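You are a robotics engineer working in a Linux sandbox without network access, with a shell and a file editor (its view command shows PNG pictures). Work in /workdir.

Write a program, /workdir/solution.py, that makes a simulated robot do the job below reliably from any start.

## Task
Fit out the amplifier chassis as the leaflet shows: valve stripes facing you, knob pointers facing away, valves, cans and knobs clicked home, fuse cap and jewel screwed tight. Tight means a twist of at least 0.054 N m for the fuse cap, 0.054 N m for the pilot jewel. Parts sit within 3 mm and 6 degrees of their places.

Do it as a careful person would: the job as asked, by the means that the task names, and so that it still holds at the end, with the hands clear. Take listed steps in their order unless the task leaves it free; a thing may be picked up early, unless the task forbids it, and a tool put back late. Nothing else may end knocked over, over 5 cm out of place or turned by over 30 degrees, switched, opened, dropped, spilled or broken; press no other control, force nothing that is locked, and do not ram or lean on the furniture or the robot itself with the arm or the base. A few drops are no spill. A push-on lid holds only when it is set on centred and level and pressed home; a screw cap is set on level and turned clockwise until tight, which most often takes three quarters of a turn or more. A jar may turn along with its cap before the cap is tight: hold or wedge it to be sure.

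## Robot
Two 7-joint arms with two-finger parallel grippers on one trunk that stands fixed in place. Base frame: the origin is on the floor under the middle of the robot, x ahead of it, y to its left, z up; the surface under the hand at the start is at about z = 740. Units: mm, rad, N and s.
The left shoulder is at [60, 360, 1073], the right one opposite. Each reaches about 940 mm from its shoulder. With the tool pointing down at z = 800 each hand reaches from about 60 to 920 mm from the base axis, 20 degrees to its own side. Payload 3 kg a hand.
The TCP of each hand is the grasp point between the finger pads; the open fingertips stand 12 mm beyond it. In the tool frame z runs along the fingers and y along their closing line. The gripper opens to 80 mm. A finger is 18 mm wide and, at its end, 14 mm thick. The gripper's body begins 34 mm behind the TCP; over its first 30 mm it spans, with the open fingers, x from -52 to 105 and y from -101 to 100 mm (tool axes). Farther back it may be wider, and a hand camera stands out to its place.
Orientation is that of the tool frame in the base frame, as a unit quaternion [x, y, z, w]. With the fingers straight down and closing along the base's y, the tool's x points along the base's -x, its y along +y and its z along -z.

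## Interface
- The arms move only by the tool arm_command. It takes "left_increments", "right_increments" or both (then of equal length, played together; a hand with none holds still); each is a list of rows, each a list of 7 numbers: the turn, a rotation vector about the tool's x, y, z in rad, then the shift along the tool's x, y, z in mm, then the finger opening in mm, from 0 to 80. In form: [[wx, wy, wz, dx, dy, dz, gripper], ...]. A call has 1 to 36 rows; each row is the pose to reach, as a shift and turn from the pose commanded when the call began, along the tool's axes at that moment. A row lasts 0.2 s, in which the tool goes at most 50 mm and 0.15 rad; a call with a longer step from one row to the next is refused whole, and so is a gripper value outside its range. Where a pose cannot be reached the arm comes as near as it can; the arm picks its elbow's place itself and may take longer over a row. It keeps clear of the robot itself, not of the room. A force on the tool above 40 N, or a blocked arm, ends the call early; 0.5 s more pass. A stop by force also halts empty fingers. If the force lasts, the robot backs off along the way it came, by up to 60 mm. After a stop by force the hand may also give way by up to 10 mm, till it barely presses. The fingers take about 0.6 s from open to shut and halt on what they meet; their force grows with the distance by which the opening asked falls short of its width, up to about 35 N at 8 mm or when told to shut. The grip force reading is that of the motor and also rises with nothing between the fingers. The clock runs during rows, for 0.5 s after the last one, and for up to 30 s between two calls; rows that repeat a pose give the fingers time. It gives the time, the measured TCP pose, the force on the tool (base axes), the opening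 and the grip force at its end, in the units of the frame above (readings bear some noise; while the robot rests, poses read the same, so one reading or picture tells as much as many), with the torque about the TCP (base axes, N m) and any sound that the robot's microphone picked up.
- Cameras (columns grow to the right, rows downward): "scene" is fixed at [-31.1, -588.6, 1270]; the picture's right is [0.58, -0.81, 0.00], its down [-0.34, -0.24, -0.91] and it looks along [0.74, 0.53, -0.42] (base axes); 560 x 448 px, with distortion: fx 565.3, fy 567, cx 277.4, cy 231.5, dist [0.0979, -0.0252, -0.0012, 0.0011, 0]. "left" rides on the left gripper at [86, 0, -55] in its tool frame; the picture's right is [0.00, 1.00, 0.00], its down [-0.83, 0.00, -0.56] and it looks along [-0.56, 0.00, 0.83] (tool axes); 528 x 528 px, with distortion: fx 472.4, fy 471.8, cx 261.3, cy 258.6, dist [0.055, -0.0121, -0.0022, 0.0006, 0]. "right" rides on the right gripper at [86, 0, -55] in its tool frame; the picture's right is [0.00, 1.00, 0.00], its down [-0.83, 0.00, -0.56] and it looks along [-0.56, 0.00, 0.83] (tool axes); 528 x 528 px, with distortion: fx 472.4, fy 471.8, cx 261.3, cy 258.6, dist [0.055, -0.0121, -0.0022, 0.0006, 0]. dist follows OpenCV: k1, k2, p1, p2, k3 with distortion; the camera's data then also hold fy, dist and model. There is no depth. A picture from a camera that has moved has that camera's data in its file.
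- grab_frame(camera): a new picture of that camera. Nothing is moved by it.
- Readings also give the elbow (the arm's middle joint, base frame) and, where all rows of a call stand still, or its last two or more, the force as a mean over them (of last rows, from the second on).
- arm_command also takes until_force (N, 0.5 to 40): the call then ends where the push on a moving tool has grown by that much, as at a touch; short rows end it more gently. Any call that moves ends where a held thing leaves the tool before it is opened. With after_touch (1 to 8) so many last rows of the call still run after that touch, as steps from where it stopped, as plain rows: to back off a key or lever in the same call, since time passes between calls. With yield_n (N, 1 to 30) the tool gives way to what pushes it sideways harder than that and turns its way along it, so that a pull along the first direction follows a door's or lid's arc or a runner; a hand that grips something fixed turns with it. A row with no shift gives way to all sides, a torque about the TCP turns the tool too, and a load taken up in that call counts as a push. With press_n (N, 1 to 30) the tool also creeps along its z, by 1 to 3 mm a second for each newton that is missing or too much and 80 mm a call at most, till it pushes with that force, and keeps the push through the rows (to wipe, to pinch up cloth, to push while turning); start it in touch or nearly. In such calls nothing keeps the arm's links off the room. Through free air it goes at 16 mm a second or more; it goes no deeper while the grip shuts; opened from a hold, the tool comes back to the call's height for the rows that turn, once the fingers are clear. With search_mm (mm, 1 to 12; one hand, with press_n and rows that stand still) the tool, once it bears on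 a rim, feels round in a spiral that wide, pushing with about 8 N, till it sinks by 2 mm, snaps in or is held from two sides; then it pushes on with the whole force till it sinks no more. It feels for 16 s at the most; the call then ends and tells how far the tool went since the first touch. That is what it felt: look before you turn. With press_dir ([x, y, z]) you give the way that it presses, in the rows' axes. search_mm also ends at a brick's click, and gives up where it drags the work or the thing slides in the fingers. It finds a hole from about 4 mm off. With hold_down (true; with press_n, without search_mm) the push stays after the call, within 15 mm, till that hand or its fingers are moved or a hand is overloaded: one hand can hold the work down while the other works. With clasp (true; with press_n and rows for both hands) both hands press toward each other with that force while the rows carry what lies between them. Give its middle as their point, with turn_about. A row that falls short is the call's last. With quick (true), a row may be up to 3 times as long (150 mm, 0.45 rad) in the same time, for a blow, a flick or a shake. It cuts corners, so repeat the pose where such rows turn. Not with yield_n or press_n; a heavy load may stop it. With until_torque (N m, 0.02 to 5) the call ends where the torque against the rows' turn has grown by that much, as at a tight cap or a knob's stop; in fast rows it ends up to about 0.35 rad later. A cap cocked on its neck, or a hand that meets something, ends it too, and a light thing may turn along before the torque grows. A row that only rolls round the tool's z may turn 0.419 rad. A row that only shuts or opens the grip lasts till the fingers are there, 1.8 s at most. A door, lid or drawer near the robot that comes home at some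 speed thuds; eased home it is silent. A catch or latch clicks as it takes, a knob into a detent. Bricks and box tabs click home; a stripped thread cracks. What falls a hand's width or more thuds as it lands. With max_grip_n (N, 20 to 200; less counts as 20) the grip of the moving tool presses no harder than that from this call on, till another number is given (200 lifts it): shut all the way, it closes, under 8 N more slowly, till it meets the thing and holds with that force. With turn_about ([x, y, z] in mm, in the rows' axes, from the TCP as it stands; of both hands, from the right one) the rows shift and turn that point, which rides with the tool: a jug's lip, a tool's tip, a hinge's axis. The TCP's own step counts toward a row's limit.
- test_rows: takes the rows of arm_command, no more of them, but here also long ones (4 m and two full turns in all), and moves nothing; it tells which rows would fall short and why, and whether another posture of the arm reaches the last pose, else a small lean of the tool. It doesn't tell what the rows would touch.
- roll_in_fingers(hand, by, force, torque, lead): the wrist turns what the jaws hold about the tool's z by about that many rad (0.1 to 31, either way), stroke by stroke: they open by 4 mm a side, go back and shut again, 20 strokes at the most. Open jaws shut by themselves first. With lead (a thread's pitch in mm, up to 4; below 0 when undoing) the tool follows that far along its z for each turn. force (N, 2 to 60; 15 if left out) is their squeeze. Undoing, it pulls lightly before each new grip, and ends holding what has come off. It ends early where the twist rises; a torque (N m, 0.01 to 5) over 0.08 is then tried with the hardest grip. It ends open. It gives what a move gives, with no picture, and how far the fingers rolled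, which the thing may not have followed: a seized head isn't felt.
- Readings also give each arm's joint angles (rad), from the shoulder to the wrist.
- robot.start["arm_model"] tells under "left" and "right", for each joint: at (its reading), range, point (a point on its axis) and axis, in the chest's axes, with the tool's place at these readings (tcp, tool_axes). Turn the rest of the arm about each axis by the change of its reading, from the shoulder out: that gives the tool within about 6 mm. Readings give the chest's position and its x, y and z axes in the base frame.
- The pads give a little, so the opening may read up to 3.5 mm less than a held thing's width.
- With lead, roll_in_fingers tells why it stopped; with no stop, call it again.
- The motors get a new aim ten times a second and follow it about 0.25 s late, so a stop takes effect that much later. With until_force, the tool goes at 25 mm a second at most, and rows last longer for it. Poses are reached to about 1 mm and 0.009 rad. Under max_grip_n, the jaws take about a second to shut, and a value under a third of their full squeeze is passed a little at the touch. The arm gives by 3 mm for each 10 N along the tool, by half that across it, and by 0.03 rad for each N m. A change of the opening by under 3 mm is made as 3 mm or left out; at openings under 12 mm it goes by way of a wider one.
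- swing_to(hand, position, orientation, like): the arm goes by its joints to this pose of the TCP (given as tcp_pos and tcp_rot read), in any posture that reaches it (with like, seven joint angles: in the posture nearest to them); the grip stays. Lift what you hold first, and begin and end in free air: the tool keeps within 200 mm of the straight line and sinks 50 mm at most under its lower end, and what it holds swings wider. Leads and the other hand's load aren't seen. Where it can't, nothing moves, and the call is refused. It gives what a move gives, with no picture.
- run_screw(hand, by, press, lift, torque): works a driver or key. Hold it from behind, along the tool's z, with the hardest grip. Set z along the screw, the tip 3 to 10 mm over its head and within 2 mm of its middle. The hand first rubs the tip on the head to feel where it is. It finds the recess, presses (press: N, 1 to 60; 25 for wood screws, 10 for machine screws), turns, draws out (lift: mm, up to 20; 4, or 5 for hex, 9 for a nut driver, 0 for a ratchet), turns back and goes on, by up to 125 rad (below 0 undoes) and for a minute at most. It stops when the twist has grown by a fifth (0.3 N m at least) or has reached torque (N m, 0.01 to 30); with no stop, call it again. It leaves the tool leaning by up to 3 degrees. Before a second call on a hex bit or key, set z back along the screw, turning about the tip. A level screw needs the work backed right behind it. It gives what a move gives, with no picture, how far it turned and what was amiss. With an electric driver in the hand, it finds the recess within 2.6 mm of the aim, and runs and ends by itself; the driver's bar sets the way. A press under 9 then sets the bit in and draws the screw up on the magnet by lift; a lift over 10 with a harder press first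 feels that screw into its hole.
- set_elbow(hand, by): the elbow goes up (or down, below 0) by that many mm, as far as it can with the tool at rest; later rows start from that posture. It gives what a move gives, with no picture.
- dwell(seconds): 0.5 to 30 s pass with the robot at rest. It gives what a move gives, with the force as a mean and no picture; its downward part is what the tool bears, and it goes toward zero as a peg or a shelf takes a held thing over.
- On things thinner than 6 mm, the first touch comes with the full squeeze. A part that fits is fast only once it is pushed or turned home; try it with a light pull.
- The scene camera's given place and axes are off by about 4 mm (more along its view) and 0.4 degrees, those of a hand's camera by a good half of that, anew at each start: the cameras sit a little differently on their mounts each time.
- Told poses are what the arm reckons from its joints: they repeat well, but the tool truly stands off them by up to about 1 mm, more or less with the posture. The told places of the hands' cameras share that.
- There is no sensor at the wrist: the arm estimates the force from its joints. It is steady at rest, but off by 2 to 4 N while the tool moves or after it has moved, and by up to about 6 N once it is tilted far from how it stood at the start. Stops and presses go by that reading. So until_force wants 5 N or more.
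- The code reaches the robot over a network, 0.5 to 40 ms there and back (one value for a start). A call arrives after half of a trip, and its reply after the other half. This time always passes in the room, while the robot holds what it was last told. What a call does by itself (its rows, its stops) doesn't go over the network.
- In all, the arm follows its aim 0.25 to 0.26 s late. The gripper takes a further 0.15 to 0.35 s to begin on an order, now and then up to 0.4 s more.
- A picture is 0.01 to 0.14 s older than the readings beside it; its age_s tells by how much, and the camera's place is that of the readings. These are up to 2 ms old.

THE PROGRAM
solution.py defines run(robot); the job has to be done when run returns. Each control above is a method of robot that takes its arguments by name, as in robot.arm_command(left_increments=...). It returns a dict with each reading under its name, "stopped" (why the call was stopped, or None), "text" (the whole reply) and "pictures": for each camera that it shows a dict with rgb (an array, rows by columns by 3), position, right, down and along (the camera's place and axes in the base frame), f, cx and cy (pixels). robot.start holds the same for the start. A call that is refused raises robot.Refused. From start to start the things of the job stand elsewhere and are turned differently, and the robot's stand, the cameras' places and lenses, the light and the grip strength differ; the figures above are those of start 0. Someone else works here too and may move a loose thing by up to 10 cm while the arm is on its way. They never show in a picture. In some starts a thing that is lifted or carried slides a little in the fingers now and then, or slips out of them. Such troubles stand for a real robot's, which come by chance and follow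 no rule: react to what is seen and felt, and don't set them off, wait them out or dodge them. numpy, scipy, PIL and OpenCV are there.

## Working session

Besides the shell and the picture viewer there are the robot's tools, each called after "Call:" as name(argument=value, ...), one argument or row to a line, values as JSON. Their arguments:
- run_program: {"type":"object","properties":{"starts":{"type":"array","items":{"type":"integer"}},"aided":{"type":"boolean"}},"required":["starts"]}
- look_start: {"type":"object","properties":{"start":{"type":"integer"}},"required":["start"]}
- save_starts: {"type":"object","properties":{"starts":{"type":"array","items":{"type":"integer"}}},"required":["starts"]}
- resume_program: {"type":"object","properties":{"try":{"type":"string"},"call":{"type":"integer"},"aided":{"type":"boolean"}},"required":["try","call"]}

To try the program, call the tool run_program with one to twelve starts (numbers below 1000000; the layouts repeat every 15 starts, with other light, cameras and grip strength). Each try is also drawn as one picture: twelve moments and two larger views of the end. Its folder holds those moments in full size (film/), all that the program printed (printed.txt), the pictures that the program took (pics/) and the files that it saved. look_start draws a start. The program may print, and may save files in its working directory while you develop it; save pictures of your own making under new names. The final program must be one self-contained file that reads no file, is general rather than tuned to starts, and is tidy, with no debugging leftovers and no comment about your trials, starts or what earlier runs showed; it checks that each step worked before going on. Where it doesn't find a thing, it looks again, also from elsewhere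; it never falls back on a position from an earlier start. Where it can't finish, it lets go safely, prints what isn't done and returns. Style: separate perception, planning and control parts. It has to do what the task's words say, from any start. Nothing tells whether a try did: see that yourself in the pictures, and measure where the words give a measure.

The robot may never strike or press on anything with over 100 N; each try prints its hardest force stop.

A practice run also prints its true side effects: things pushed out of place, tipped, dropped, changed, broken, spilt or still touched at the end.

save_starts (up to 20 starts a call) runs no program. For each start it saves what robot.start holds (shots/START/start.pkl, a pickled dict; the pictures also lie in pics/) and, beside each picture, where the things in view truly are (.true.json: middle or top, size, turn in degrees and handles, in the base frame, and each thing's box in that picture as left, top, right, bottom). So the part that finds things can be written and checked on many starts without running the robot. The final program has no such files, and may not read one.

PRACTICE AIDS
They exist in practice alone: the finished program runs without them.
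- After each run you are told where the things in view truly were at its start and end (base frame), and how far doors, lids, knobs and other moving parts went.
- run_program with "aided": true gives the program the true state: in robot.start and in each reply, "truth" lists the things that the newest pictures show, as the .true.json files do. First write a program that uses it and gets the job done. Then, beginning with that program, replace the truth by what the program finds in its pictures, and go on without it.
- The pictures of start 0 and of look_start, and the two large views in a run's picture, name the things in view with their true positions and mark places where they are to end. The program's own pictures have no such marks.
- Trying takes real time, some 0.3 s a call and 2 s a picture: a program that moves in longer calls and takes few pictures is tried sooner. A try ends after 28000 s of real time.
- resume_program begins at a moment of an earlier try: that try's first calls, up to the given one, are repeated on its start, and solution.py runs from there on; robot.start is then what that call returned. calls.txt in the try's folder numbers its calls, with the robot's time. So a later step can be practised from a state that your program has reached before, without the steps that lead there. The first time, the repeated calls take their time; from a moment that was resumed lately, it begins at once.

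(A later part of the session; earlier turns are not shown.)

```bash
cd /workdir/dev/src; cat 50_control.py 55_bench.py 60_skills.py
```

```text
# =============================================================================
# Control: one arm
# =============================================================================

class Trouble(Exception):
    """A step did not work out."""


class Lost(Trouble):
    """A part is not where it was thought to be."""


class Arm:
    """One arm with its gripper and camera."""

    MOST_ROWS = 36
    GIVE = 0.35         # mm by which the arm gives way to each newton along the tool

    def __init__(self, robot, side):
        self.robot, self.side, self.reading = robot, side, robot.start
        self.base, self.jaws, self.mount, self.mat_tone = np.eye(4), WIDE_OPEN, CAMERA, None
        self.chain, self.part, self.sounds = None, None, []
        self.failed = []        # poses at which steps for the present seat have gone wrong
        self.reckon_from(np.eye(4))

    def reckon_from(self, place):
        """Makes this pose the origin of all poses that the arm takes and tells."""
        start = self.robot.start
        self.base = inverse(place) @ self.base
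        chest = frame(np.array(start["chest axes"], float).T, start["chest position"])
        self.chain = Chain(start["arm_model"][self.side], self.base @ chest)

    def read(self, name):
        return np.array(self.reading[f"{self.side}_{name}"], float)

    @property
    def pose(self):
        return self.base @ frame(Rotation.from_quat(self.read("tcp_rot")).as_matrix(), self.read("tcp_pos"))

    @property
    def joints(self):
        return self.read("joint angles")

    @property
    def opening(self):
        return float(self.read("opening"))

    @property
    def force(self):
        return self.base[:3, :3] @ self.read("force")

    def send(self, control, **arguments):
        try:
            self.reading = control(**arguments)
        except self.robot.Refused as refusal:
            raise Trouble(f"a move of the {self.side} arm was refused: {refusal}") from refusal
        self.sounds += [line for line in self.reading["text"].splitlines() if line.startswith("heard")]
        if self.part and not self.jaws and self.opening < 2.5:
            kind, self.part = self.part.kind, None
            raise Lost(f"the {kind.name} left the {self.side} hand")

    def raise_elbow(self):
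        """Brings the elbow, which strays as the hand moves about, back to its highest place."""
        highest = self.chain.solve(self.pose[None], self.joints, rewind=False)[0][0]
        rise = np.diff(self.chain.forward(np.array([self.joints, highest]))[1][:, 3, 2])[0]
        if rise > 8:
            before, t0 = self.pose, self.reading.get("clock", 0)  #D
            self.send(self.robot.set_elbow, hand=self.side, by=float(rise + 5))
            print('elbow', self.side, 'rise %.0f' % rise, 'off', np.round(self.joints - highest, 2).tolist(), 'moved', np.round(gap(before, self.pose), 2).tolist())  #D

    def command(self, poses, **options):
        """Sends one row for each pose; tells whether all of them ran."""
        for first in range(0, len(poses), self.MOST_ROWS):
            chunk = poses[first:first + self.MOST_ROWS]
            steps = inverse(self.pose) @ chunk
            rows = np.c_[rotation_vector(steps), origin(steps), np.full(len(chunk), self.jaws)]
            self.send(self.robot.arm_command, **{f"{self.side}_increments": rows.tolist()}, **options)
            distance, angle = gap(chunk[-1], self.pose)
            if self.reading["stopped"] or distance > 12 or angle > 4:
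                return False
        return True

    def follow(self, path, speed=40.0, turn_speed=7.0, **options):
        """Goes through the poses of a path after its first, which is about where the tool is."""
        return self.command(paced(np.r_[[self.pose], path[1:]], speed, turn_speed), **options)

    def move(self, goal, speed=40.0, turn_speed=7.0, **options):
        return self.follow(np.array([self.pose, goal]), speed, turn_speed, **options)

    def reach(self, goal, speed=15.0, within=0.25):
        """Moves to a pose in free air, and trims what is left over."""
        for _ in range(3):
            distance, angle = gap(self.pose, goal)
            if (distance < within and angle < within) or not self.move(goal, speed, 5.0):
                break
        return gap(self.pose, goal)[0] < 2.5

    def feel(self, goal, force, speed=5.0):
        """Moves towards a pose until something is in the way, and tells how far short of it that was."""
        for _ in range(4):
            before = gap(self.pose, goal)[0]
            if self.move(goal, speed, until_force=force) or before - gap(self.pose, goal)[0] < 1.0:
                break
        return gap(self.pose, goal)[0]

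    def stay(self, rows=1, **options):
        return self.command(np.array([self.pose] * rows), **options)

    def set_jaws(self, opening, **options):
        self.jaws = float(min(opening, WIDE_OPEN))
        self.stay(**options)

    def press(self, force, path=None, **options):
        """Pushes straight down, standing or along a path, and then takes the load off again."""
        self.command(np.array([self.pose] * 8) if path is None else path, press_n=force, press_dir=(-self.pose[2, :3]).tolist(), **options)
        print('   pressing', self.force, np.round(self.read("wrist_torque"), 2).tolist())  #D
        self.move(shift(z=self.GIVE * np.clip(self.force[2], 0, force)) @ self.pose, 2.5, until_force=5)

    def picture(self):
        return self.robot.grab_frame(camera=self.side)["pictures"][self.side]


# =============================================================================
# Control: moving about the bench and looking at it
# =============================================================================

class Bench:
    """Both arms, and what they know of the things in front of them."""

    PARKS = {"left": shift(380, 560, 1050) @ turn(Y, 180), "right": shift(380, -480, 1050) @ turn(Y, 180)}
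    UNEXPLORED = [Solid.box((200, -2000, 0), (2000, 2000, 900)), Solid.box((640, -2000, 0), (2000, 2000, 1030))]
    OVERVIEWS = [(610, 60), (520, -80), (520, 200), (700, 200), (700, -80)]
    SURVEY = {"right": [(-150, -90), (-110, -310), (0, -340), (110, -310)],
              "left": [(-150, 110), (-110, 350), (10, 380), (120, 320)]}

    def __init__(self, robot):
        self.arms = [Arm(robot, side) for side in ("right", "left")]
        self.scene = None

    def other(self, arm):
        return self.arms[arm is self.arms[0]]

    def obstacles(self, arm, *without):
        return (self.scene.obstacles(*without) if self.scene else self.UNEXPLORED) + arm_solids(self.other(arm))

    def travel(self, arm, goals, costs=0.0, detour=True):
        """Takes a hand to the best of some poses to which there is a way, if need be by way of its parking place."""
        obstacles, goals = self.obstacles(arm), np.reshape(goals, (-1, 4, 4))
        for _ in range(3 if len(goals) else 0):
            arm.raise_elbow()
            joints, effort = postures(arm, goals, obstacles)
            order = np.argsort(effort + costs)[:min(np.isfinite(effort).sum(), 6)]
            way = next(filter(None, (plan_travel(arm, goals[i], joints[i], obstacles) for i in order)), None)
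            if way:
                path, room = way
                room = ndimage.minimum_filter1d(room, 3)[1:]
                if arm.follow(path, np.clip(1.3 * room, 7, 40), np.clip(0.4 * room, 3, 7)):
                    return arm.raise_elbow()
                print('travel short', arm.side, np.round(gap(path[-1], arm.pose)), np.round(arm.joints, 2).tolist())  #D
                if arm.reading["stopped"]:
                    raise Trouble(f"the {arm.side} arm was stopped on its way")
            if len(order) and detour and not self.parked(arm):
                print('detour', arm.side)  #D
                self.park(arm)
            elif not way:
                break
        if len(goals) == 1:
            arm.failed.append(goals[0])
        raise Trouble(f"the {arm.side} arm has no way to go")

    def parked(self, arm):
        return gap(arm.pose, arm.base @ self.PARKS[arm.side])[0] < 70

    def park(self, arm):
        if not self.parked(arm):
            yaws, rises = grid((0, -45, 45, -90, 90), (0, 60))
            places = shift(z=rises) @ arm.base @ self.PARKS[arm.side] @ turn(Z, yaws)
            self.travel(arm, places, abs(yaws) / 60 + rises / 60, detour=False)

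    def view(self, arm):
        hands = [solid.at(arm.pose) for solid in fingers(arm.opening)]
        other = self.other(arm)
        hands += hand_solids(other.pose, other.opening) + link_solids(other.chain, other.joints)
        return View(arm.picture(), arm.pose, arm.mount, hands, CHASSIS if self.scene else (), arm.mat_tone)

    def look(self, arm, target, distance, tilt=0.0, azimuth=180.0, roll=None, without=()):
        """A view of a target from about the wished side, in a list that is empty if the arm cannot get there."""
        goals, costs = plan_looks(arm, np.array(target, float), distance, tilt, azimuth, roll, self.obstacles(arm, *without))
        try:
            self.travel(arm, goals, costs)
        except Trouble:
            return []
        return [self.view(arm)]

    def find_chassis(self):
        """Makes the chassis the origin of all poses."""
        for arm, around in itertools.product(self.arms, self.OVERVIEWS):
            self.park(self.other(arm))
            for view in self.look(arm, (*around, TABLE_HEIGHT - TABLE_LEVEL), 450, 20, roll=0):
                chassis = find_chassis(view, around)
                if chassis is not None:
                    for each in self.arms:
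                        each.reckon_from(chassis)
                    self.scene = Scene()
                    return
        raise Trouble("the chassis is nowhere to be seen")

    def calibrate(self, arm):
        """Measures where the arm's camera sits on its hand, and where the chassis stands for this arm."""
        own = 1 if arm.side == "left" else -1
        angles = [(34, 180, 0), (34, 230, 50), (34, 130, -50), (8, 180, 0), (25, 180 - own * 90, -own * 90),
                  (12, 180 - own * 20, 180), (48, 180 - own * 20, -own * 20)]
        views = []
        for distance in (270, 320):
            for angle in angles:
                views += self.look(arm, (30, 20, SOCKET_TOP + 1), distance, *angle)
            found = calibrate(views, np.eye(4))
            if found:
                arm.mount = found[0]
                return arm.reckon_from(found[1])
        raise Trouble(f"the {arm.side} camera could not be calibrated")

    def survey_views(self, arm, tilt=0.0):
        self.park(self.other(arm))
        views = [view for spot in self.SURVEY[arm.side] for view in self.look(arm, (*spot, MAT_LEVEL + 1), 370, tilt)]
        if views and arm.mat_tone is None:
            arm.mat_tone = measure_mat_tone(views)
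        for view in views:
            view.mat_tone = arm.mat_tone
        return views

    def explore(self):
        """Finds the chassis, calibrates both arms on it, and finds the parts."""
        self.find_chassis()
        views = []
        for arm in self.arms:
            self.park(self.other(arm))
            self.calibrate(arm)
            views += self.survey_views(arm)
        self.scene.update(views, survey=True)

    def survey(self, tilt):
        self.scene.update([view for arm in self.arms for view in self.survey_views(arm, tilt)], survey=True)

    def inspect(self, arm, part):
        """Looks closely at a part from two sides, and returns it as it is then found."""
        self.park(self.other(arm))
        along = 90.0 if stands(part.pose) else heading(frame_along(Z, axis(part.pose), part.middle))
        side = along + (90 if part.kind.family == "valve" or stands(part.pose) else 0)
        distance = 140 + 0.4 * part.kind.length
        views = [view for azimuth in (side, side + 180) for view in self.look(arm, part.middle + 6 * Z, distance, 35, azimuth, without=[part])]
        if not views:
            raise Trouble(f"the {part.kind.name} cannot be looked at")
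        found = [fresh for fresh in self.scene.update(views) if fresh.kind is part.kind]
        if not found:
            found = self.look_around(arm, part)
        nearest = min(found, key=lambda fresh: length(fresh.middle - part.middle))
        if length(nearest.middle - part.middle) > 25:
            raise Trouble(f"the {part.kind.name} has been moved")
        nearest.read_mark(views)
        return nearest

    def look_around(self, arm, part):
        """Searches the surroundings of the place where a part was."""
        views = [view for azimuth in (130, 230) for view in self.look(arm, part.middle + 6 * Z, 320, 15, azimuth)]
        found = [fresh for fresh in self.scene.update(views) if fresh.kind is part.kind]
        if not found:
            raise Lost(f"the {part.kind.name} is not where it was")
        return found


# =============================================================================
# Control: handling parts
# =============================================================================

class Hands:
    """The moves by which a part is picked up, shifted, passed on and put down."""

    FAINT = 0.13            # edges that agree less than this with a picture are not those of the part

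    def __init__(self, bench):
        self.bench, self.scene = bench, bench.scene

    def take(self, arm, part):
        """Shuts the jaws on a part."""
        arm.set_jaws(0, max_grip_n=200)
        print('take', arm.side, part.kind.name, 'opening', arm.opening)  #D
        if not max(part.kind.width - 7, 2.5) < arm.opening < part.kind.width + 4:
            arm.failed.append(arm.pose)
            arm.set_jaws(max(arm.opening, part.kind.width) + 8)
            arm.move(arm.pose @ shift(z=-STANDOFF), 12)
            raise Trouble(f"the jaws did not shut on the {part.kind.name}")
        grip = inverse(arm.pose) @ part.pose
        station = held_at(grip)
        squared = frame_along(axis(grip) * [1, 0, 1], grip[:3, 0], apply(grip, station) * [1, 0, 1]) @ shift(*-station)
        arm.part, part.grip = part, squared

    def let_go(self, arm, play=PLAY):
        part, arm.part = arm.part, None
        part.pose, part.grip = arm.pose @ part.grip, None
        arm.set_jaws(part.kind.width + play)
        return part

    def check_grip(self, arm):
        """Measures with the hand's own camera how the part lies in the fingers."""
        part, view = arm.part, self.bench.view(arm)
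        grip, agreement = fit_in_hand(part.kind, arm.pose, part.grip, view)
        if agreement < 2 * self.FAINT:
            about = shift(z=PAD_MIDDLE)
            slid = [about @ turn(Y, swing) @ inverse(about) @ part.grip @ shift(z=slide) for swing, slide in zip(*grid((-22, 0, 22), (-14, 0, 14)))]
            other, better = max((fit_in_hand(part.kind, arm.pose, guess, view, 8) for guess in slid), key=lambda fit: fit[1])
            grip, agreement = (other, better) if better > agreement + 0.06 else (grip, agreement)
        print('grip', arm.side, 'agree %.2f' % agreement, 'moved', apply(grip, part.kind.middle) - apply(part.grip, part.kind.middle), '%.1f deg' % angle_between(axis(grip), axis(part.grip)), GRIP(grip))  #D
        if agreement > self.FAINT:
            part.grip = grip
        part.pose = arm.pose @ part.grip
        part.read_mark([view])
        TRUTH(self.bench, part)  #D

    def pick_up(self, pick):
        arm, part = pick.arm, pick.part
        self.bench.park(self.bench.other(arm))
        arm.set_jaws(pick.opening)
        self.bench.travel(arm, part.pose @ pick.grasp @ shift(z=-STANDOFF))
        view = self.bench.view(arm)
        neighbours = [solid for other in self.scene.loose if other is not part for solid in other.solids()]
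        pose, agreement = track(part.kind, part.pose, view, neighbours)
        colour = colour_score(part.kind, pose[None], [Colours(view)])[0][0]
        print('track agree %.2f colour %.2f' % (agreement, colour), 'moved', apply(pose, part.kind.middle) - part.middle)  #D
        if agreement + 0.5 * colour < 0.25:
            raise Trouble(f"the {part.kind.name} has been moved")
        part.pose = pose
        goal = pose @ pick.grasp
        arm.reach(goal @ shift(z=-STANDOFF + 12), within=0.5)
        short = arm.feel(goal, 9)
        print('descent short %.1f' % short)  #D
        if short > 3.5:
            arm.failed.append(goal)
            arm.move(goal @ shift(z=-STANDOFF), 12)
            raise Trouble(f"the fingers met something on their way to the {part.kind.name}")
        self.take(arm, part)
        self.scene.loose.remove(part)
        arm.follow(shift(z=np.array([0, 10, 70])) @ arm.pose, np.array([5, 15]))
        self.check_grip(arm)

    def drag(self, arm, start, end):
        """Presses the shut fingertips on a part and draws it over the ground."""
        self.bench.park(self.bench.other(arm))
        arm.set_jaws(0)
        self.bench.travel(arm, shift(z=22) @ start)
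        arm.feel(shift(z=-8) @ start, 5, 4)
        down = (-arm.pose[2, :3]).tolist()
        arm.stay(3, press_n=5, press_dir=down)
        arm.move(shift(*origin(end) - origin(start)) @ arm.pose, 2, press_n=5, press_dir=down)
        arm.follow(shift(z=np.array([0, 4, 45])) @ arm.pose, np.array([1, 15]))

    def set_down(self, arm, effort=None):
        """Leaves the held part in the open, where it can be picked up in a better grasp."""
        self.bench.park(self.bench.other(arm))
        pose = plan_set_down(arm, self.bench.arms, self.scene.obstacles(), effort)
        if pose is None:
            raise Trouble(f"there is no room to set the {arm.part.kind.name} down")
        self.bench.travel(arm, shift(z=35) @ pose @ inverse(arm.part.grip))
        self.check_grip(arm)
        goal = pose @ turn(Z, heading(inverse(pose) @ arm.part.pose)) @ inverse(arm.part.grip)
        arm.reach(shift(z=20) @ goal, within=0.5)
        arm.feel(shift(z=-3) @ goal, 6, 3)
        self.scene.loose.append(self.let_go(arm))
        arm.move(arm.pose @ shift(z=-STANDOFF), 12)

    def meet(self, holder, guest, visits):
        """Brings the guest before the held part, for the first of the visits that can be made; returns that one."""
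        opening = holder.part.kind.width + PLAY
        guest.set_jaws(opening)
        for visit in visits[:10]:
            meetings = plan_meetings(holder, guest, visit, STANDOFF, opening, self.scene.obstacles())
            for hold, wait in itertools.islice(meetings, 3):
                try:
                    if max(gap(holder.pose, hold)) > 1:
                        if clearance(hold[None], moving_points(holder), arm_solids(guest), 60)[0] < 50 or gap(holder.pose, guest.pose)[0] < 200:
                            self.bench.park(guest)
                        self.bench.travel(holder, hold)
                    self.bench.travel(guest, wait)
                    return visit
                except Lost:
                    raise
                except Trouble as trouble:
                    print('meet:', trouble)  #D
                    continue
        raise Trouble(f"the hands cannot meet at the {holder.part.kind.name}")

    def hand_over(self, holder, visits):
        """Passes the part to the other hand, unless what that hand sees of it calls for another plan."""
        guest, part = self.bench.other(holder), holder.part
        print('visits', [GRIP(inverse(v)) for v in visits[:3]])  #D
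        visit = self.meet(holder, guest, visits)
        planned = part.grip
        self.check_grip(holder)
        view = self.bench.view(guest)
        grip, agreement = fit_in_hand(part.kind, holder.pose, part.grip, view)
        if agreement > self.FAINT:
            part.pose = holder.pose @ grip
        print('guest', GRIP(inverse(visit)), 'agree %.2f' % agreement, 'moved', part.middle - apply(holder.pose @ part.grip, part.kind.middle))  #D
        part.read_mark([view])
        distance, angle = gap(planned @ shift(*part.kind.middle), part.grip @ shift(*part.kind.middle))
        if distance > 6 or angle > 9:
            return
        if share_part(part.kind, inverse(part.grip), visit[None])[0] < 2:
            return
        goal = part.pose @ visit
        guest.reach(goal @ shift(z=-STANDOFF + 10), within=0.5)
        if guest.feel(goal, 10) > 4:
            guest.failed.append(goal)
            guest.move(goal @ shift(z=-STANDOFF), 12)
            raise Trouble(f"the {guest.side} hand met something on its way to the {part.kind.name}")
        self.take(guest, part)
        holder.part = None
        holder.set_jaws(part.kind.width + PLAY)
        holder.move(holder.pose @ shift(z=-STANDOFF), 12)
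        guest.stay()
        self.bench.park(holder)
        self.check_grip(guest)


class Fitter:
    """The moves by which a held part is made fast in its seat."""

    NUDGES = [(0, 0), (1, 0), (-1, 0), (0, 1), (0, -1), (2, 0), (-2, 0)]    # in units of the seat's play, x towards the camera
    PUSH = 26               # N
    SCREW_GRIP = 26         # N; at this the fingers slip long before a thread strips
    TIGHT = 0.08            # N m

    def __init__(self, hands):
        self.hands, self.bench, self.scene, self.redone = hands, hands.bench, hands.scene, set()

    @staticmethod
    def height(arm, seat):
        """How far the held part stands above its seat."""
        return origin(arm.pose @ arm.part.grip)[2] - origin(seat.pose)[2]

    def lift_out(self, arm, seat):
        arm.move(shift(z=seat.entry + 12 - self.height(arm, seat)) @ arm.pose, 5)

    def aim(self, arm, seat):
        """Measures the grip anew above a seat, and returns the tool pose that puts the part on it."""
        self.hands.check_grip(arm)
        part = arm.part
        goal = seat.pose @ turn(Z, 0 if seat.kind in MARKED else heading(part.pose)) @ inverse(part.grip)
        room = hand_room(goal[None], seat.kind.width + 6, self.scene.around(seat), floor=-1)[0]
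        if room < -1 or not is_final(seat.kind, inverse(part.grip)) or (seat.kind in MARKED and not part.marked):
            raise Trouble(f"the {seat.kind.name} has slid in the fingers")
        return goal

    def enter(self, arm, seat):
        """Lowers the part until it rests in its seat, trying a little to each side if it does not go in."""
        for attempt, nudge_by in enumerate(self.NUDGES):
            goal = self.aim(arm, seat)
            goal = shift(*apply(turn(Z, heading(goal)), seat.play * np.array([*nudge_by, 0]))) @ goal
            arm.reach(shift(z=seat.entry + 4) @ goal, 6)
            arm.feel(shift(z=-1.5) @ goal, 7, 3)
            print('touch at %.1f' % self.height(arm, seat), 'nudge', nudge_by, arm.force)  #D
            if seat.kind is FUSE and attempt > 2 and self.height(arm, seat) > seat.catch:
                arm.press(8, search_mm=2)
            if self.height(arm, seat) < seat.catch:
                return
            self.lift_out(arm, seat)
        raise Trouble(f"the {seat} does not go in")

    def push_home(self, arm, seat):
        """Presses the part until it clicks.  If it sticks, it is rocked about its axis and pressed in a fresh grip."""
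        arm.sounds.clear()
        about = shift(*origin(seat.pose))
        for rock in (0, 2.5, 5):
            if rock:
                arm.press(14, about @ turn(Z, rock * np.sin(np.linspace(0, 2 * np.pi, 17))) @ inverse(about) @ arm.pose)
                arm.set_jaws(seat.kind.width + 4)
                arm.set_jaws(0)
            arm.press(30 if rock else self.PUSH)
            print('pressed', rock, 'to %.1f' % self.height(arm, seat), arm.sounds, arm.force)  #D
            if any("snap" in sound or "click" in sound for sound in arm.sounds):
                return
        self.lift_out(arm, seat)
        raise Trouble(f"the {seat} did not click")

    def screw_home(self, arm, seat, stroke):
        """Turns the part clockwise, stroke by stroke, until it has twice held against the fingers' twist."""
        about = frame_along(Z, X, origin(arm.pose @ arm.part.grip))
        start, angles, held = inverse(about) @ arm.pose, np.linspace(0, -stroke, stroke // 6 + 1), 0
        for turned in range(0, 1200, stroke):
            sunk = np.minimum((turned - angles) / 360, 2) * THREAD_PITCH
            arm.follow(about @ turn(Z, angles) @ shift(z=-sunk) @ start, turn_speed=7.5, max_grip_n=self.SCREW_GRIP)
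            twist = arm.read("wrist_torque")[2]
            op = arm.opening  #D
            arm.set_jaws(seat.kind.width + 8)
            twist -= arm.read("wrist_torque")[2]
            print('stroke', turned + stroke, 'twist %.3f' % twist, op, arm.force, arm.sounds)  #D
            held = held + 1 if twist > self.TIGHT else 0
            if held >= 2 and turned >= 720:
                return
            arm.follow(about @ turn(Z, angles[::-1]) @ shift(z=-sunk[-1]) @ start, turn_speed=7.5)
            arm.set_jaws(0)
        return  #D
        self.lift_out(arm, seat)
        raise Trouble(f"the {seat} does not get tight")

    def sits_right(self, arm, seat):
        """Whether the hand's camera shows the part in its seat, upright and turned as it should be."""
        view = self.bench.view(arm)
        pose, agreement = track(seat.kind, seat.pose, view, self.scene.installed())
        part = Part(seat.kind, pose)
        part.read_mark([view])
        off = inverse(seat.pose) @ part.pose
        print('SEATED', seat, 'agree %.2f' % agreement, 'off', origin(off), 'tilt %.1f yaw %.1f' % (angle_between(axis(off), Z), heading(off)))  #D
        TRUTH(self.bench, part)  #D
        return agreement > 0.2 and origin(off)[2] < 2.5 and (not part.marked or abs(heading(off)) < 4.5)

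    def install(self, arm, seat, tool, stroke):
        """Puts the held part on its seat, makes it fast, and checks it; one that sits badly is taken off again."""
        self.bench.park(self.bench.other(arm))
        self.bench.travel(arm, shift(z=seat.entry + 12) @ tool)
        self.enter(arm, seat)
        if seat.fastening == CLICKED:
            self.push_home(arm, seat)
        elif seat.fastening == SCREWED:
            self.screw_home(arm, seat, stroke)
        part, seated = self.hands.let_go(arm, 8), arm.pose
        arm.follow(shift(z=np.array([0, 20, 50])) @ seated, np.array([6, 15]))
        if not self.sits_right(arm, seat):
            if seat.fastening != SCREWED and seat not in self.redone:
                self.redone.add(seat)
                arm.feel(seated, 9)
                self.hands.take(arm, part)
                self.lift_out(arm, seat)
                raise Trouble(f"the {seat} did not sit right")
            print(f"The {seat} could not be seen to sit right.")
        self.scene.fitted[seat] = Part(seat.kind, seat.pose)
```

```bash
cd /workdir/dev/src; cat 70_task.py 44_moves.py 42_grasps.py; cat ../debug.py
```

```text
# =============================================================================
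# The job
# =============================================================================

class Job:
    """Fits one part after the other, and gets over what goes wrong on the way."""

    MOST_STEPS = 36

    def __init__(self, bench):
        self.bench, self.scene, self.hands = bench, bench.scene, Hands(bench)
        self.fitter = Fitter(self.hands)
        self.surveys, self.unfound = 0, self.scene.missing()
        self.setbacks = 0       # steps that have failed in the present grip

    @property
    def holder(self):
        return next((arm for arm in self.bench.arms if arm.part), None)

    def plan_pick(self, part, routes):
        return plan_pick(self.bench.arms, part, self.scene.obstacles(part), routes.effort)

    def fetch(self, routes):
        """Picks up the handiest part for a seat, or drags one to where that can be done."""
        parts = [part for part in self.scene.loose if part.kind is routes.kind]
        if not parts or self.scene.missing() > self.unfound:
            self.surveys += 1
            self.bench.survey(15 * (self.surveys % 3))
            self.unfound = self.scene.missing()
            return
        picks = [pick for pick in (self.plan_pick(part, routes) for part in parts) if pick]
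        pick = min(picks, key=lambda pick: pick.cost, default=None)
        part = pick.part if pick else parts[0]
        arm = pick.arm if pick else min(self.bench.arms, key=lambda arm: length(arm.chain.points[0] - part.middle))
        part = self.bench.inspect(arm, part)
        TRUTH(self.bench, part)  #D
        pick = self.plan_pick(part, routes)
        print('PICK', pick and (pick.arm.side, GRIP(inverse(pick.grasp)), pick.opening, 'cost %.1f effort %.1f' % (pick.cost, pick.effort)))  #D
        if pick is None or pick.cost - 1.2 * pick.effort > 9:
            drag = plan_drag(self.bench.arms, part, self.scene.obstacles(part))
            print('DRAG', drag and (drag[0].side, origin(drag[1]), origin(drag[2])))  #D
            if drag:
                self.hands.drag(*drag)
                part.pose = shift(*0.7 * (origin(drag[2]) - origin(drag[1]))) @ part.pose
                return
        if pick is None:
            raise Trouble(f"the {part.kind.name} cannot be got at")
        self.hands.pick_up(pick)

    def step(self, seat, routes):
        """Does what brings a part nearer to its seat; a grip that keeps failing is given up."""
        arm = self.holder
        if arm is None:
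            return self.fetch(routes)
        if self.setbacks < 2 and (arm.part.marked or seat.kind not in MARKED):
            seating = plan_seating(arm, seat, arm.part.grip, self.scene.around(seat))
            if seating:
                return self.fitter.install(arm, seat, *seating)
        if self.setbacks < 4 and routes.by_hand:
            visits = routes.visits(self.bench.other(arm), inverse(arm.part.grip))[0]
            if len(visits):
                return self.hands.hand_over(arm, visits)
        self.hands.set_down(arm, routes.effort)

    def fit(self, seat):
        """Tells whether the seat got its part."""
        print('=====', seat)  #D
        for arm in self.bench.arms:
            arm.failed.clear()
        routes = Routes(self.bench.arms, seat, self.scene.around(seat))
        for _ in range(self.MOST_STEPS):
            holder = self.holder
            try:
                self.step(seat, routes)
            except Trouble as trouble:
                print(f"{seat}: {trouble}")
                self.setbacks += 1
            if self.holder is None or self.holder is not holder:
                self.setbacks = 0
            if seat in self.scene.fitted:
                return True
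            if OVERTIME(): return False  #D
        return False

    def finish(self):
        """Puts down what is still held, and takes both hands away."""
        for arm in self.bench.arms:
            try:
                if arm.part:
                    self.hands.set_down(arm)
                self.bench.park(arm)
            except Trouble as trouble:
                print(trouble)


def run(robot):
    bench = Bench(robot)
    try:
        bench.explore()
    except Trouble as trouble:
        print(f"Nothing was fitted: {trouble}.")
        return
    job = Job(bench)
    SHOW(bench)  #D
    for seat in SEATS:
        if SKIP(seat): continue  #D
        if not job.fit(seat):
            GIVE_UP(job, seat)  #D
            break
    job.finish()
    missing = [str(seat) for seat in SEATS if seat not in bench.scene.fitted]
    print("Not done: " + ", ".join(missing) if missing else "All parts are fitted.")


# =============================================================================
# Planning: dragging and setting down
# =============================================================================

def inset(points, level):
    """How far points lie inside the outline of what has its top at this level."""
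    support = min(SUPPORTS, key=lambda solid: abs(origin(solid.pose)[2] + solid.half[2] - level))
    return (support.half[:2] - abs(points - origin(support.pose))[..., :2]).min(-1)


def free_drags(part, obstacles):
    """Moves (along and across its axis) that a part can make on the ground, the shortest first, and their frame."""
    about = frame_along(Z, axis(part.pose), part.middle)
    distances, level, moves = np.arange(0.0, 110.0, 4.0), ground_level(part.middle), []
    for direction in circle(1, np.add.outer((0, 180), (0, -7, 7, -15, 15, -30, 30, -60, 60, 90)).ravel()):
        steps = distances[:, None] * (about[:3, :3] @ direction)
        room = clearance(shift(*(steps + 2.5 * Z).T) @ part.pose, part.kind.points, obstacles, 5)
        inside = inset(part.middle + steps, level)
        free = np.logical_and.accumulate((room > min(room[0], 0) - 1.5) & (inside > min(inside[0], 18) - 1))
        moves += [distances[i] * direction for i in (3, 5, 8, 11, 15, 20, 26) if free[i]]
    return sorted(moves, key=lambda move: length(move * [1, 1.6, 0])), about


def plan_drag(arms, part, obstacles):
    """How to drag a part with the shut fingers to where it can be picked: an arm and tool poses, or None.

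    Across its axis the part rolls, and goes half as far as the fingers: so it is moved only a little at a time."""
    moves, about = free_drags(part, obstacles)
    best_cost, best = np.inf, None
    for move in moves:
        cost = length(move) / 25
        if cost > best_cost - 1.5:
            break
        cost += clear_grasps(Part(part.kind, shift(*about[:3, :3] @ move) @ part.pose), obstacles)[2].min(initial=np.inf)
        if cost < best_cost:
            stroke = plan_drag_stroke(arms, part, about, move * min(1, 13 / max(abs(move[1]), 1e-6)), obstacles)
            best_cost, best = (cost, stroke) if stroke else (best_cost, best)
    return best


def plan_drag_stroke(arms, part, about, move, obstacles):
    """The arm that best drags a part by this move, and its poses at the start and at the end; or None."""
    offset, yaw, lean = grid(np.array([0, -0.25, 0.25]) * part.kind.length, np.arange(0, 360, 15), (0, -20, 20))
    spots = apply(part.pose, part.kind.middle + offset[:, None] * Z) + Z * part.kind.width / 2 - about[:3, 1] * move[1] / 2
    starts = shift(*spots.T) @ turn(Z, yaw) @ turn(Y, lean) @ FLIP @ shift(z=-12)
    travel = about[:3, :3] @ (move * [1, 2, 0])
    room = np.min([hand_room(shift(*travel * done) @ starts, 0, obstacles) for done in np.linspace(0, 1, 5)], 0)
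    cost = 12 / np.maximum(room, 0.1) + abs(offset) / 15 + abs(lean) / 20
    best_cost, best, starts, cost = np.inf, None, starts[room > 2], cost[room > 2]
    for arm in arms if len(starts) else ():
        total = cost + postures(arm, starts, obstacles, shift(z=STANDOFF) @ starts, shift(*travel) @ starts)[1]
        if total.min() < best_cost:
            best_cost, best = total.min(), (arm, starts[total.argmin()], shift(*travel) @ starts[total.argmin()])
    return best


def resting_poses(part, obstacles):
    """Ways to leave the held part, the handiest first: upright if the grip allows it, lying, or with one end raised.

    Each is a stack of poses in the open, with their costs."""
    kind, tool = part.kind, inverse(part.grip)
    others = [solid for solid in obstacles if solid not in (TABLE, MAT)]
    spots = np.stack(grid(np.arange(-140, 221, 20), np.arange(-340, 341, 20), [MAT_LEVEL]), -1)
    spots = spots[cloud_clearance(spots[:, None] + 12 * Z, others, 50) > kind.width / 2 + 12]
    yaws = turn(Z, np.arange(0, 360, 30))

    def spread(attitude):
        poses = (shift(*spots.T)[:, None] @ yaws @ attitude).reshape(-1, 4, 4)
        room = np.minimum(clearance(poses, kind.points, others, 70), inset(apply(poses, [0 * Z, kind.length * Z]), MAT_LEVEL).min(1) + 5)
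        return poses[room > 12], 40 / room[room > 12]

    for _, attitude in upright_attitudes(kind, tool):
        holders = holder_poses(kind)
        if len(holders):
            holders = holders[clearance(shift(z=18) @ holders, kind.points, obstacles) > 1]
            yield (holders[:, None] @ yaws).reshape(-1, 4, 4), np.zeros(len(yaws) * len(holders))
        else:
            yield spread(attitude)
    lying = inverse(frame_along((0.3 * tool[:3, 0] - axis(tool)) * [1, 1, 0], Z, kind.middle))
    for tilt in (0, 12, 24):
        tilted = turn(Y, tilt * np.sign(axis(tool)[2])) @ lying
        yield spread(shift(z=-kind.lowest_line(tilted)[:, 2].min()) @ tilted)


def plan_set_down(arm, arms, obstacles, effort):
    """The pose at which the held part is best left to be picked up again (if effort is given), or None."""
    part, others = arm.part, [solid for solid in obstacles if solid not in (TABLE, MAT)]
    for poses, costs in resting_poses(part, obstacles):
        tools = poses @ inverse(part.grip)
        clear = clearance(tools, hand_points(part.kind.width + PLAY), [MAT], 2) > -4
        clear[clear] = approach_room(tools[clear], part.kind.width + PLAY, others, floor=5) > 5
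        if clear.any():
            poses, tools = poses[clear], tools[clear]
            costs = costs[clear] + postures(arm, tools, obstacles, shift(z=STANDOFF) @ tools, tools @ shift(z=-STANDOFF))[1]
            if np.isfinite(costs).any():
                return best_to_pick(part, poses, costs, arms, obstacles, effort) if effort else poses[costs.argmin()]
    return None


def best_to_pick(part, poses, costs, arms, obstacles, effort):
    """Of some cheap and unlike poses for a part, the one from which it is best picked up again."""
    best_cost, best = np.inf, None
    for _ in range(8):
        i = costs.argmin()
        if not np.isfinite(costs[i]) or best_cost < 4:
            break
        pick = plan_pick(arms, Part(part.kind, poses[i], marked=part.marked), obstacles, effort)
        total = pick.cost + 2 * pick.effort if pick else 50
        if total < best_cost:
            best_cost, best = total, poses[i]
        distances, angles = gap(poses[i], poses)
        costs = np.where((distances < 120) & (angles < 50), np.inf, costs)
    return best


# =============================================================================
# Planning: grasps
# =============================================================================

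STANDOFF = 50.0
PLAY = 12.0             # by how much the jaws are wider than a part when they come or go


def hand_room(tools, opening, obstacles, enough=12.0, floor=0.0):
    """Clearance of a hand at tool poses, its body needing more than its fingers; exact only above the floor."""
    room = clearance(tools, finger_points(round(opening)), obstacles, enough)
    left = room > floor
    room[left] = np.minimum(room[left], clearance(tools[left], HAND_POINTS, obstacles, enough + 1) - 1)
    return room


def approach_room(tools, opening, obstacles, enough=12.0, floor=0.0):
    """Clearance of a hand on its straight way in to tool poses."""
    room = np.full(len(tools), enough)
    for back in (0, 10, 22, 36, STANDOFF):
        left = room > floor
        room[left] = np.minimum(room[left], hand_room(tools[left] @ shift(z=-back), opening, obstacles, enough, floor))
    return room


def outside_hand(kind, grasps):
    return grasps[clearance(grasps, HAND_POINTS, kind.body) > 4]


@cache
def final_grasps(kind):
    """Grasps in which a part can be fitted, and the hand's camera sees its mark."""
    if kind is KNOB:
        return grasp_poses(*grid([kind.crown], (0, 12, 20, 28), np.arange(0, 360, 30)))
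    rolls = (0, -12, 12, -25, 25, -38, 38) if kind in MARKED else np.arange(0, 360, 30)
    return grasp_poses(*grid([kind.crown], [0], rolls))


def is_final(kind, grasp):
    """Whether a grasp is near enough to a final one."""
    station = apply(grasp, Z * PAD_MIDDLE)[2] - kind.crown
    pitch, roll = np.degrees(np.arctan2([-grasp[2, 0], grasp[0, 1]], [-grasp[2, 2], -grasp[1, 1]]))
    return -12 < station < 8 and -15 < pitch < (36 if kind is KNOB else 15) and (kind.family != "valve" or abs(roll) < 50)


def plan_seating(arm, seat, grip, obstacles, floor=0.5):
    """The tool pose that best puts a part so gripped on its seat, and how far it can be screwed from there; or None."""
    yaws = np.zeros(1) if seat.kind in MARKED else np.arange(360.0, 0.0, -5.0)
    tools = seat.pose @ turn(Z, yaws) @ inverse(grip)
    room = hand_room(tools, seat.kind.width + 8, obstacles, 8)
    if room.max() < floor or not is_final(seat.kind, inverse(grip)):
        return None
    joints, strain = postures(arm, tools, obstacles, shift(z=seat.entry + 25) @ tools)
    costs = np.where(room > floor, strain + 5 / np.maximum(room, floor), np.inf)
    for stroke in (120, 90, 60, 30) if seat.fastening == SCREWED else (0,):
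        window = (np.arange(len(yaws))[:, None] + np.arange(stroke // 5 + 1)) % len(yaws)
        smooth = abs(np.diff(joints[window], axis=1)).max((1, 2), initial=0) < 0.5
        worst = np.where(smooth, costs[window].max(1), np.inf)
        if worst.min() < (4 if stroke > 30 else np.inf):
            return tools[worst.argmin()], stroke
    return None


def share_part(kind, held, visits):
    """Clearance between a hand that holds a part and then leaves, and another that comes to each of some grasps."""
    opening = kind.width + PLAY
    room = approach_room(visits, opening, hand_solids(held, opening), floor=2)
    for back in (20, STANDOFF):
        left = room > 2
        room[left] = np.minimum(room[left], hand_room(visits[left], opening, hand_solids(held @ shift(z=-back), opening), floor=2))
    return room


@cache
def relay_grasps(kind):
    """Grasps in which a long part is passed on (the final ones first), and which pairs of them go together."""
    rolls, foot = np.arange(0, 360, 45), kind.waists[0]
    others = [grasp_poses(*grid([kind.crown], (0, -90), rolls)), grasp_poses(*grid([foot], (90, 135, 180), rolls))]
    grasps = np.concatenate([final_grasps(kind), outside_hand(kind, np.concatenate(others))])
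    return grasps, np.array([share_part(kind, grasp, grasps) > 3 for grasp in grasps])


def upright_attitudes(kind, grasp):
    """Tilts and poses in which a hand can leave a part on the ground so that it comes to stand."""
    righting = unit(np.cross(axis(grasp), -Z))
    for tilt in (0, 10, 20) if kind.family == "small" else (0,):
        tilted = turn(righting, tilt)
        tilted = shift(z=-kind.lowest_line(tilted)[:, 2].min()) @ tilted
        if angle_between(axis(tilted @ grasp), -Z) < 58 and apply(tilted @ grasp, hand_points(kind.width + PLAY))[..., 2].min() > 1:
            yield tilt, tilted


class Routes:
    """For one seat: which final grasps each arm can use, and how many handovers other grasps are from them."""

    def __init__(self, arms, seat, obstacles):
        self.kind, finals = seat.kind, final_grasps(seat.kind)
        tried = finals if seat.kind in MARKED else finals[:1]
        self.usable = {arm.side: np.resize([bool(plan_seating(arm, seat, inverse(grasp), obstacles, 2)) for grasp in tried], len(finals))
                       for arm in arms}
        self.by_hand = seat.kind.length > 60
        if self.by_hand:
            self.grasps, pairs = relay_grasps(seat.kind)
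            self.steps = {side: np.r_[np.where(usable, 0.0, np.inf), np.full(len(self.grasps) - len(finals), np.inf)]
                          for side, usable in self.usable.items()}
            for side, other in [("left", "right"), ("right", "left")] * 3:
                self.steps[side] = np.minimum(self.steps[side], 1 + np.where(pairs, self.steps[other], np.inf).min(1))

    def visits(self, guest, held):
        """Grasps for the guest to take over a held part, the best first, and the handovers that they cost."""
        room = share_part(self.kind, held, self.grasps)
        cost = np.where(room > 3, 1 + self.steps[guest.side] + 1 / np.maximum(room, 3), np.inf) + np.arange(len(room)) / 1000
        order = np.argsort(cost)[:np.isfinite(cost).sum()]
        return self.grasps[order], cost[order]

    def effort(self, arm, guest, part, grasp):
        """Roughly how many changes of grip lie between picking a part in this grasp and fitting it."""
        known, askew = part.marked or self.kind not in MARKED, gap(final_grasps(self.kind), grasp)[1]
        if known and is_final(self.kind, grasp) and self.usable[arm.side][askew.argmin()]:
            return askew.min() / 20
        if not self.by_hand:
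            return 1.5 + min((tilt for tilt, _ in upright_attitudes(self.kind, grasp)), default=60) / 20
        guesses = [0] if known else (0, 50, -50)
        return np.mean([min(self.visits(guest, turn(Z, -guess) @ grasp)[1].min(initial=9), 9) for guess in guesses])


def pick_grasps(part, skews):
    """Grasps from above for a part as it lies or stands, and how much less sure each is than the best.

    Jaws that come skewed turn the part square to themselves as they shut."""
    kind = part.kind
    up = inverse(part.pose)[:3, :3] @ Z
    facing_up = np.degrees(np.arctan2(up[1], up[0]))
    if kind.family == "small":
        pitches, backs = (12, 20, 28, 36, 44, 52, 62, 75, 90, 105, 120), (0, 2.5, 5.5)
    else:
        pitches, backs = (30, 45, 60, 75, 90, 105, 120, 135), (0, 3, 5.5)
    if stands(part.pose):
        rolls = np.arange(0, 360, 30 if kind.family == "small" else 15)
        stations, pitches = [kind.crown, kind.crown + 5, *[w for w in kind.waists if w > 40]], [0, *pitches[:4]]
    else:
        rolls, stations = facing_up + np.arange(-40, 41, 10), kind.waists
    station, pitch, roll, back, skew, mirrored = grid(stations, pitches, rolls, backs, skews, (0, 1))
    grasps = grasp_poses(station, pitch * (1 - 2 * mirrored), roll + 180 * mirrored) @ shift(z=-back) @ turn(Z, skew)
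    lean = angle_between(axis(part.pose @ grasps), -Z)
    sideways = np.degrees(np.arcsin(np.clip(abs((part.pose @ grasps)[:, 2, 1]), 0, 1)))
    overhang = np.maximum(abs(station - kind.length / 2) - (kind.length / 2 - 14), 0) * (kind.length > 60)
    doubt = back / 3.5 + abs(skew) / 8 + (lean / 50) ** 2 + sideways / 25 + overhang / 6 + 0.8 * (stands(part.pose) & (station > kind.crown))
    keep = (lean < 62) & ~((pitch == 0) & (mirrored == 1))
    keep[keep] = clearance(grasps[keep], HAND_POINTS, kind.body) > 4
    return grasps[keep], doubt[keep]


@dataclass
class Pick:
    arm: object
    part: Part
    grasp: np.ndarray
    opening: float
    cost: float
    effort: float


def clear_grasps(part, obstacles, skews=(0,)):
    """The grasps for which the hand has room, the surest first, with their openings and costs."""
    grasps, doubt = pick_grasps(part, skews)
    tools = part.pose @ grasps
    ground = [solid for solid in obstacles if solid in (TABLE, MAT)]
    others = [solid for solid in obstacles if solid not in ground and solid.distance(part.middle[None])[0] < 330]
    shuts = clearance(tools, finger_points(round(part.kind.width)), others + ground, 1) > 0
    costs, openings = np.full(len(grasps), np.inf), np.zeros(len(grasps))
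    for play in (14, 9, 5):
        opening, left = part.kind.width + play, np.flatnonzero(shuts & (costs > doubt + 6 / (play / 2)))
        above = hand_room(tools[left], opening, ground, 4)
        left, above = left[above > 0.6], above[above > 0.6]
        room = np.minimum(approach_room(tools[left], opening, others, 7, 0.8), play / 2 - 11 * abs(grasps[left, 2, 1]))
        cost = np.where(room > 0.8, doubt[left] + 6 / np.maximum(room, 0.8) + 1 / (above + 0.5), np.inf)
        better = cost < costs[left]
        costs[left[better]], openings[left[better]] = cost[better], opening
    order = np.argsort(costs)[:np.isfinite(costs).sum()]
    return grasps[order], openings[order], costs[order]


def plan_pick(arms, part, obstacles, effort):
    """The best way for either arm to pick a part up, or None."""
    found = clear_grasps(part, obstacles)
    if found[2].min(initial=np.inf) > 7 and not stands(part.pose):
        found = clear_grasps(part, obstacles, (0, -12, 12))
    grasps, openings, costs = (column[:250] for column in found)
    if not len(grasps):
        return None
    tools, best = part.pose @ grasps, None
    for arm, guest in (arms, arms[::-1]):
        total = costs + 0.6 * postures(arm, tools, obstacles, tools @ shift(z=-STANDOFF), shift(z=STANDOFF) @ tools)[1]
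        for i in np.argsort(total)[:60 if part.kind.length > 60 else None]:
            if total[i] < (best.cost if best else np.inf):
                changes = effort(arm, guest, part, grasps[i])
                if best is None or total[i] + 1.2 * changes < best.cost:
                    best = Pick(arm, part, grasps[i], openings[i], total[i] + 1.2 * changes, changes)
    return best

# ---------------------------------------------------------------- development only
import builtins as _b, pickle as _pk, time as _time, traceback as _tb
np.set_printoptions(precision=1,suppress=True,linewidth=200)
_logf=None
def print(*a,**k):
    global _logf
    if _logf is None: _logf=open('log.txt','w')
    _b.print('[%d %.0f]'%(_Rec.n,_Rec.clock),*a,**k,file=_logf,flush=True)
class _Rec:
    n=0; clock=0; truth=None
    def __init__(s,r):
        s._r=r; s.start=r.start; s.Refused=r.Refused; s.f=open('rec.pkl','wb'); s._put('start',{},r.start)
    def _put(s,name,kw,r):
        d={k:v for k,v in r.items() if k!='pictures'}
        d['pictures']={c:{k:v for k,v in p.items() if k!='rgb'} for c,p in (r.get('pictures') or {}).items()}
        _pk.dump((name,kw,d),s.f); s.f.flush()
        if r.get('truth'): _Rec.truth=r['truth']
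        _Rec.clock=r.get('clock',_Rec.clock)
    def __getattr__(s,name):
        def call(**kw):
            try: r=getattr(s._r,name)(**kw)
            except s._r.Refused as e:
                print('REFUSED',name,e); _pk.dump((name,kw,{'refused':str(e)}),s.f); raise
            _Rec.n+=1; s._put(name,kw,r)
            ex=[l for l in r['text'].split('\n') if l and not l.startswith(('left_','right_','chest','clock','left joints','right joints','taken','every row','stops so far')) and 'changed by as much' not in l]
            if ex: print('   >>',name,[e[:160] for e in ex])
            return r
        return call
def GRIP(grip):
    g=inverse(grip); a=-axis(g); pitch=angle_between(a,Z); cam=g[:3,0]
    return 's%.0f p%.0f r%.0f'%(apply(g,Z*3)[2],pitch*np.sign(-g[2,0]+1e-6),np.degrees(np.arctan2(-g[0,1],g[1,1]))%360-180)
def TRUTH(bench,part):
    a=bench.arms[0] if not bench.arms[1].part else bench.arms[1]
    mine='%s %s ax %s mk %s%.0f'%(part.kind.name.split()[0],part.middle,np.round(axis(part.pose),2).tolist(),'' if part.marked else '?',heading(part.pose))
    T=[t for t in (_Rec.truth or []) if t['name']==part.kind.name]
    if not T: print('   mine',mine); return
    t=min(T,key=lambda t:length(apply(a.base,np.array(t['centre'],float))-part.middle))
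    print('   mine',mine,'| err',part.middle-apply(a.base,np.array(t['centre'],float)),'true yaw',t['yaw'],'tilt',t['tilt'],'my tilt %.0f'%angle_between(axis(part.pose),Z))
def SHOW(bench):
    for a in bench.arms: print(a.side,'chassis',origin(inverse(a.base)),'mount',origin(a.mount))
    print('loose',[(p.kind.name.split()[0][:4]+p.kind.name.split()[-1][0],*p.middle[:2].astype(int).tolist()) for p in bench.scene.loose])
def GIVE_UP(job,seat): print('GAVE UP',seat); _b.print('GAVE UP',seat)
LIMIT=1900; ONLY=None
def OVERTIME(): return _Rec.clock>LIMIT
def SKIP(seat): return ONLY is not None and SEATS.index(seat) not in ONLY
_view=Bench.view
def _logged_view(self,arm):
    v=_view(self,arm)
    _pk.dump(('view',{},dict(refused=1,side=arm.side,tool=v.tool,mount=v.mount,base=arm.base,opening=arm.opening,mat_tone=arm.mat_tone,other=(self.other(arm).pose,self.other(arm).opening),n=_Rec.n,
        held=[(a.side,a.part.kind.name,a.part.grip,a.pose) for a in self.arms if a.part],loose=[(p.kind.name,p.pose) for p in self.scene.loose] if self.scene else [],
        fitted=[SEATS.index(s) for s in self.scene.fitted] if self.scene else [])),arm.robot.f)
    return v
Bench.view=_logged_view
_run=run
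def run(robot):
    t=_time.time()
    try: _run(_Rec(robot))
    except Exception:
        print(_tb.format_exc()); _b.print(_tb.format_exc()[-600:])
    print('real %.0f cpu %.0f'%(_time.time()-t,_time.process_time()))
```

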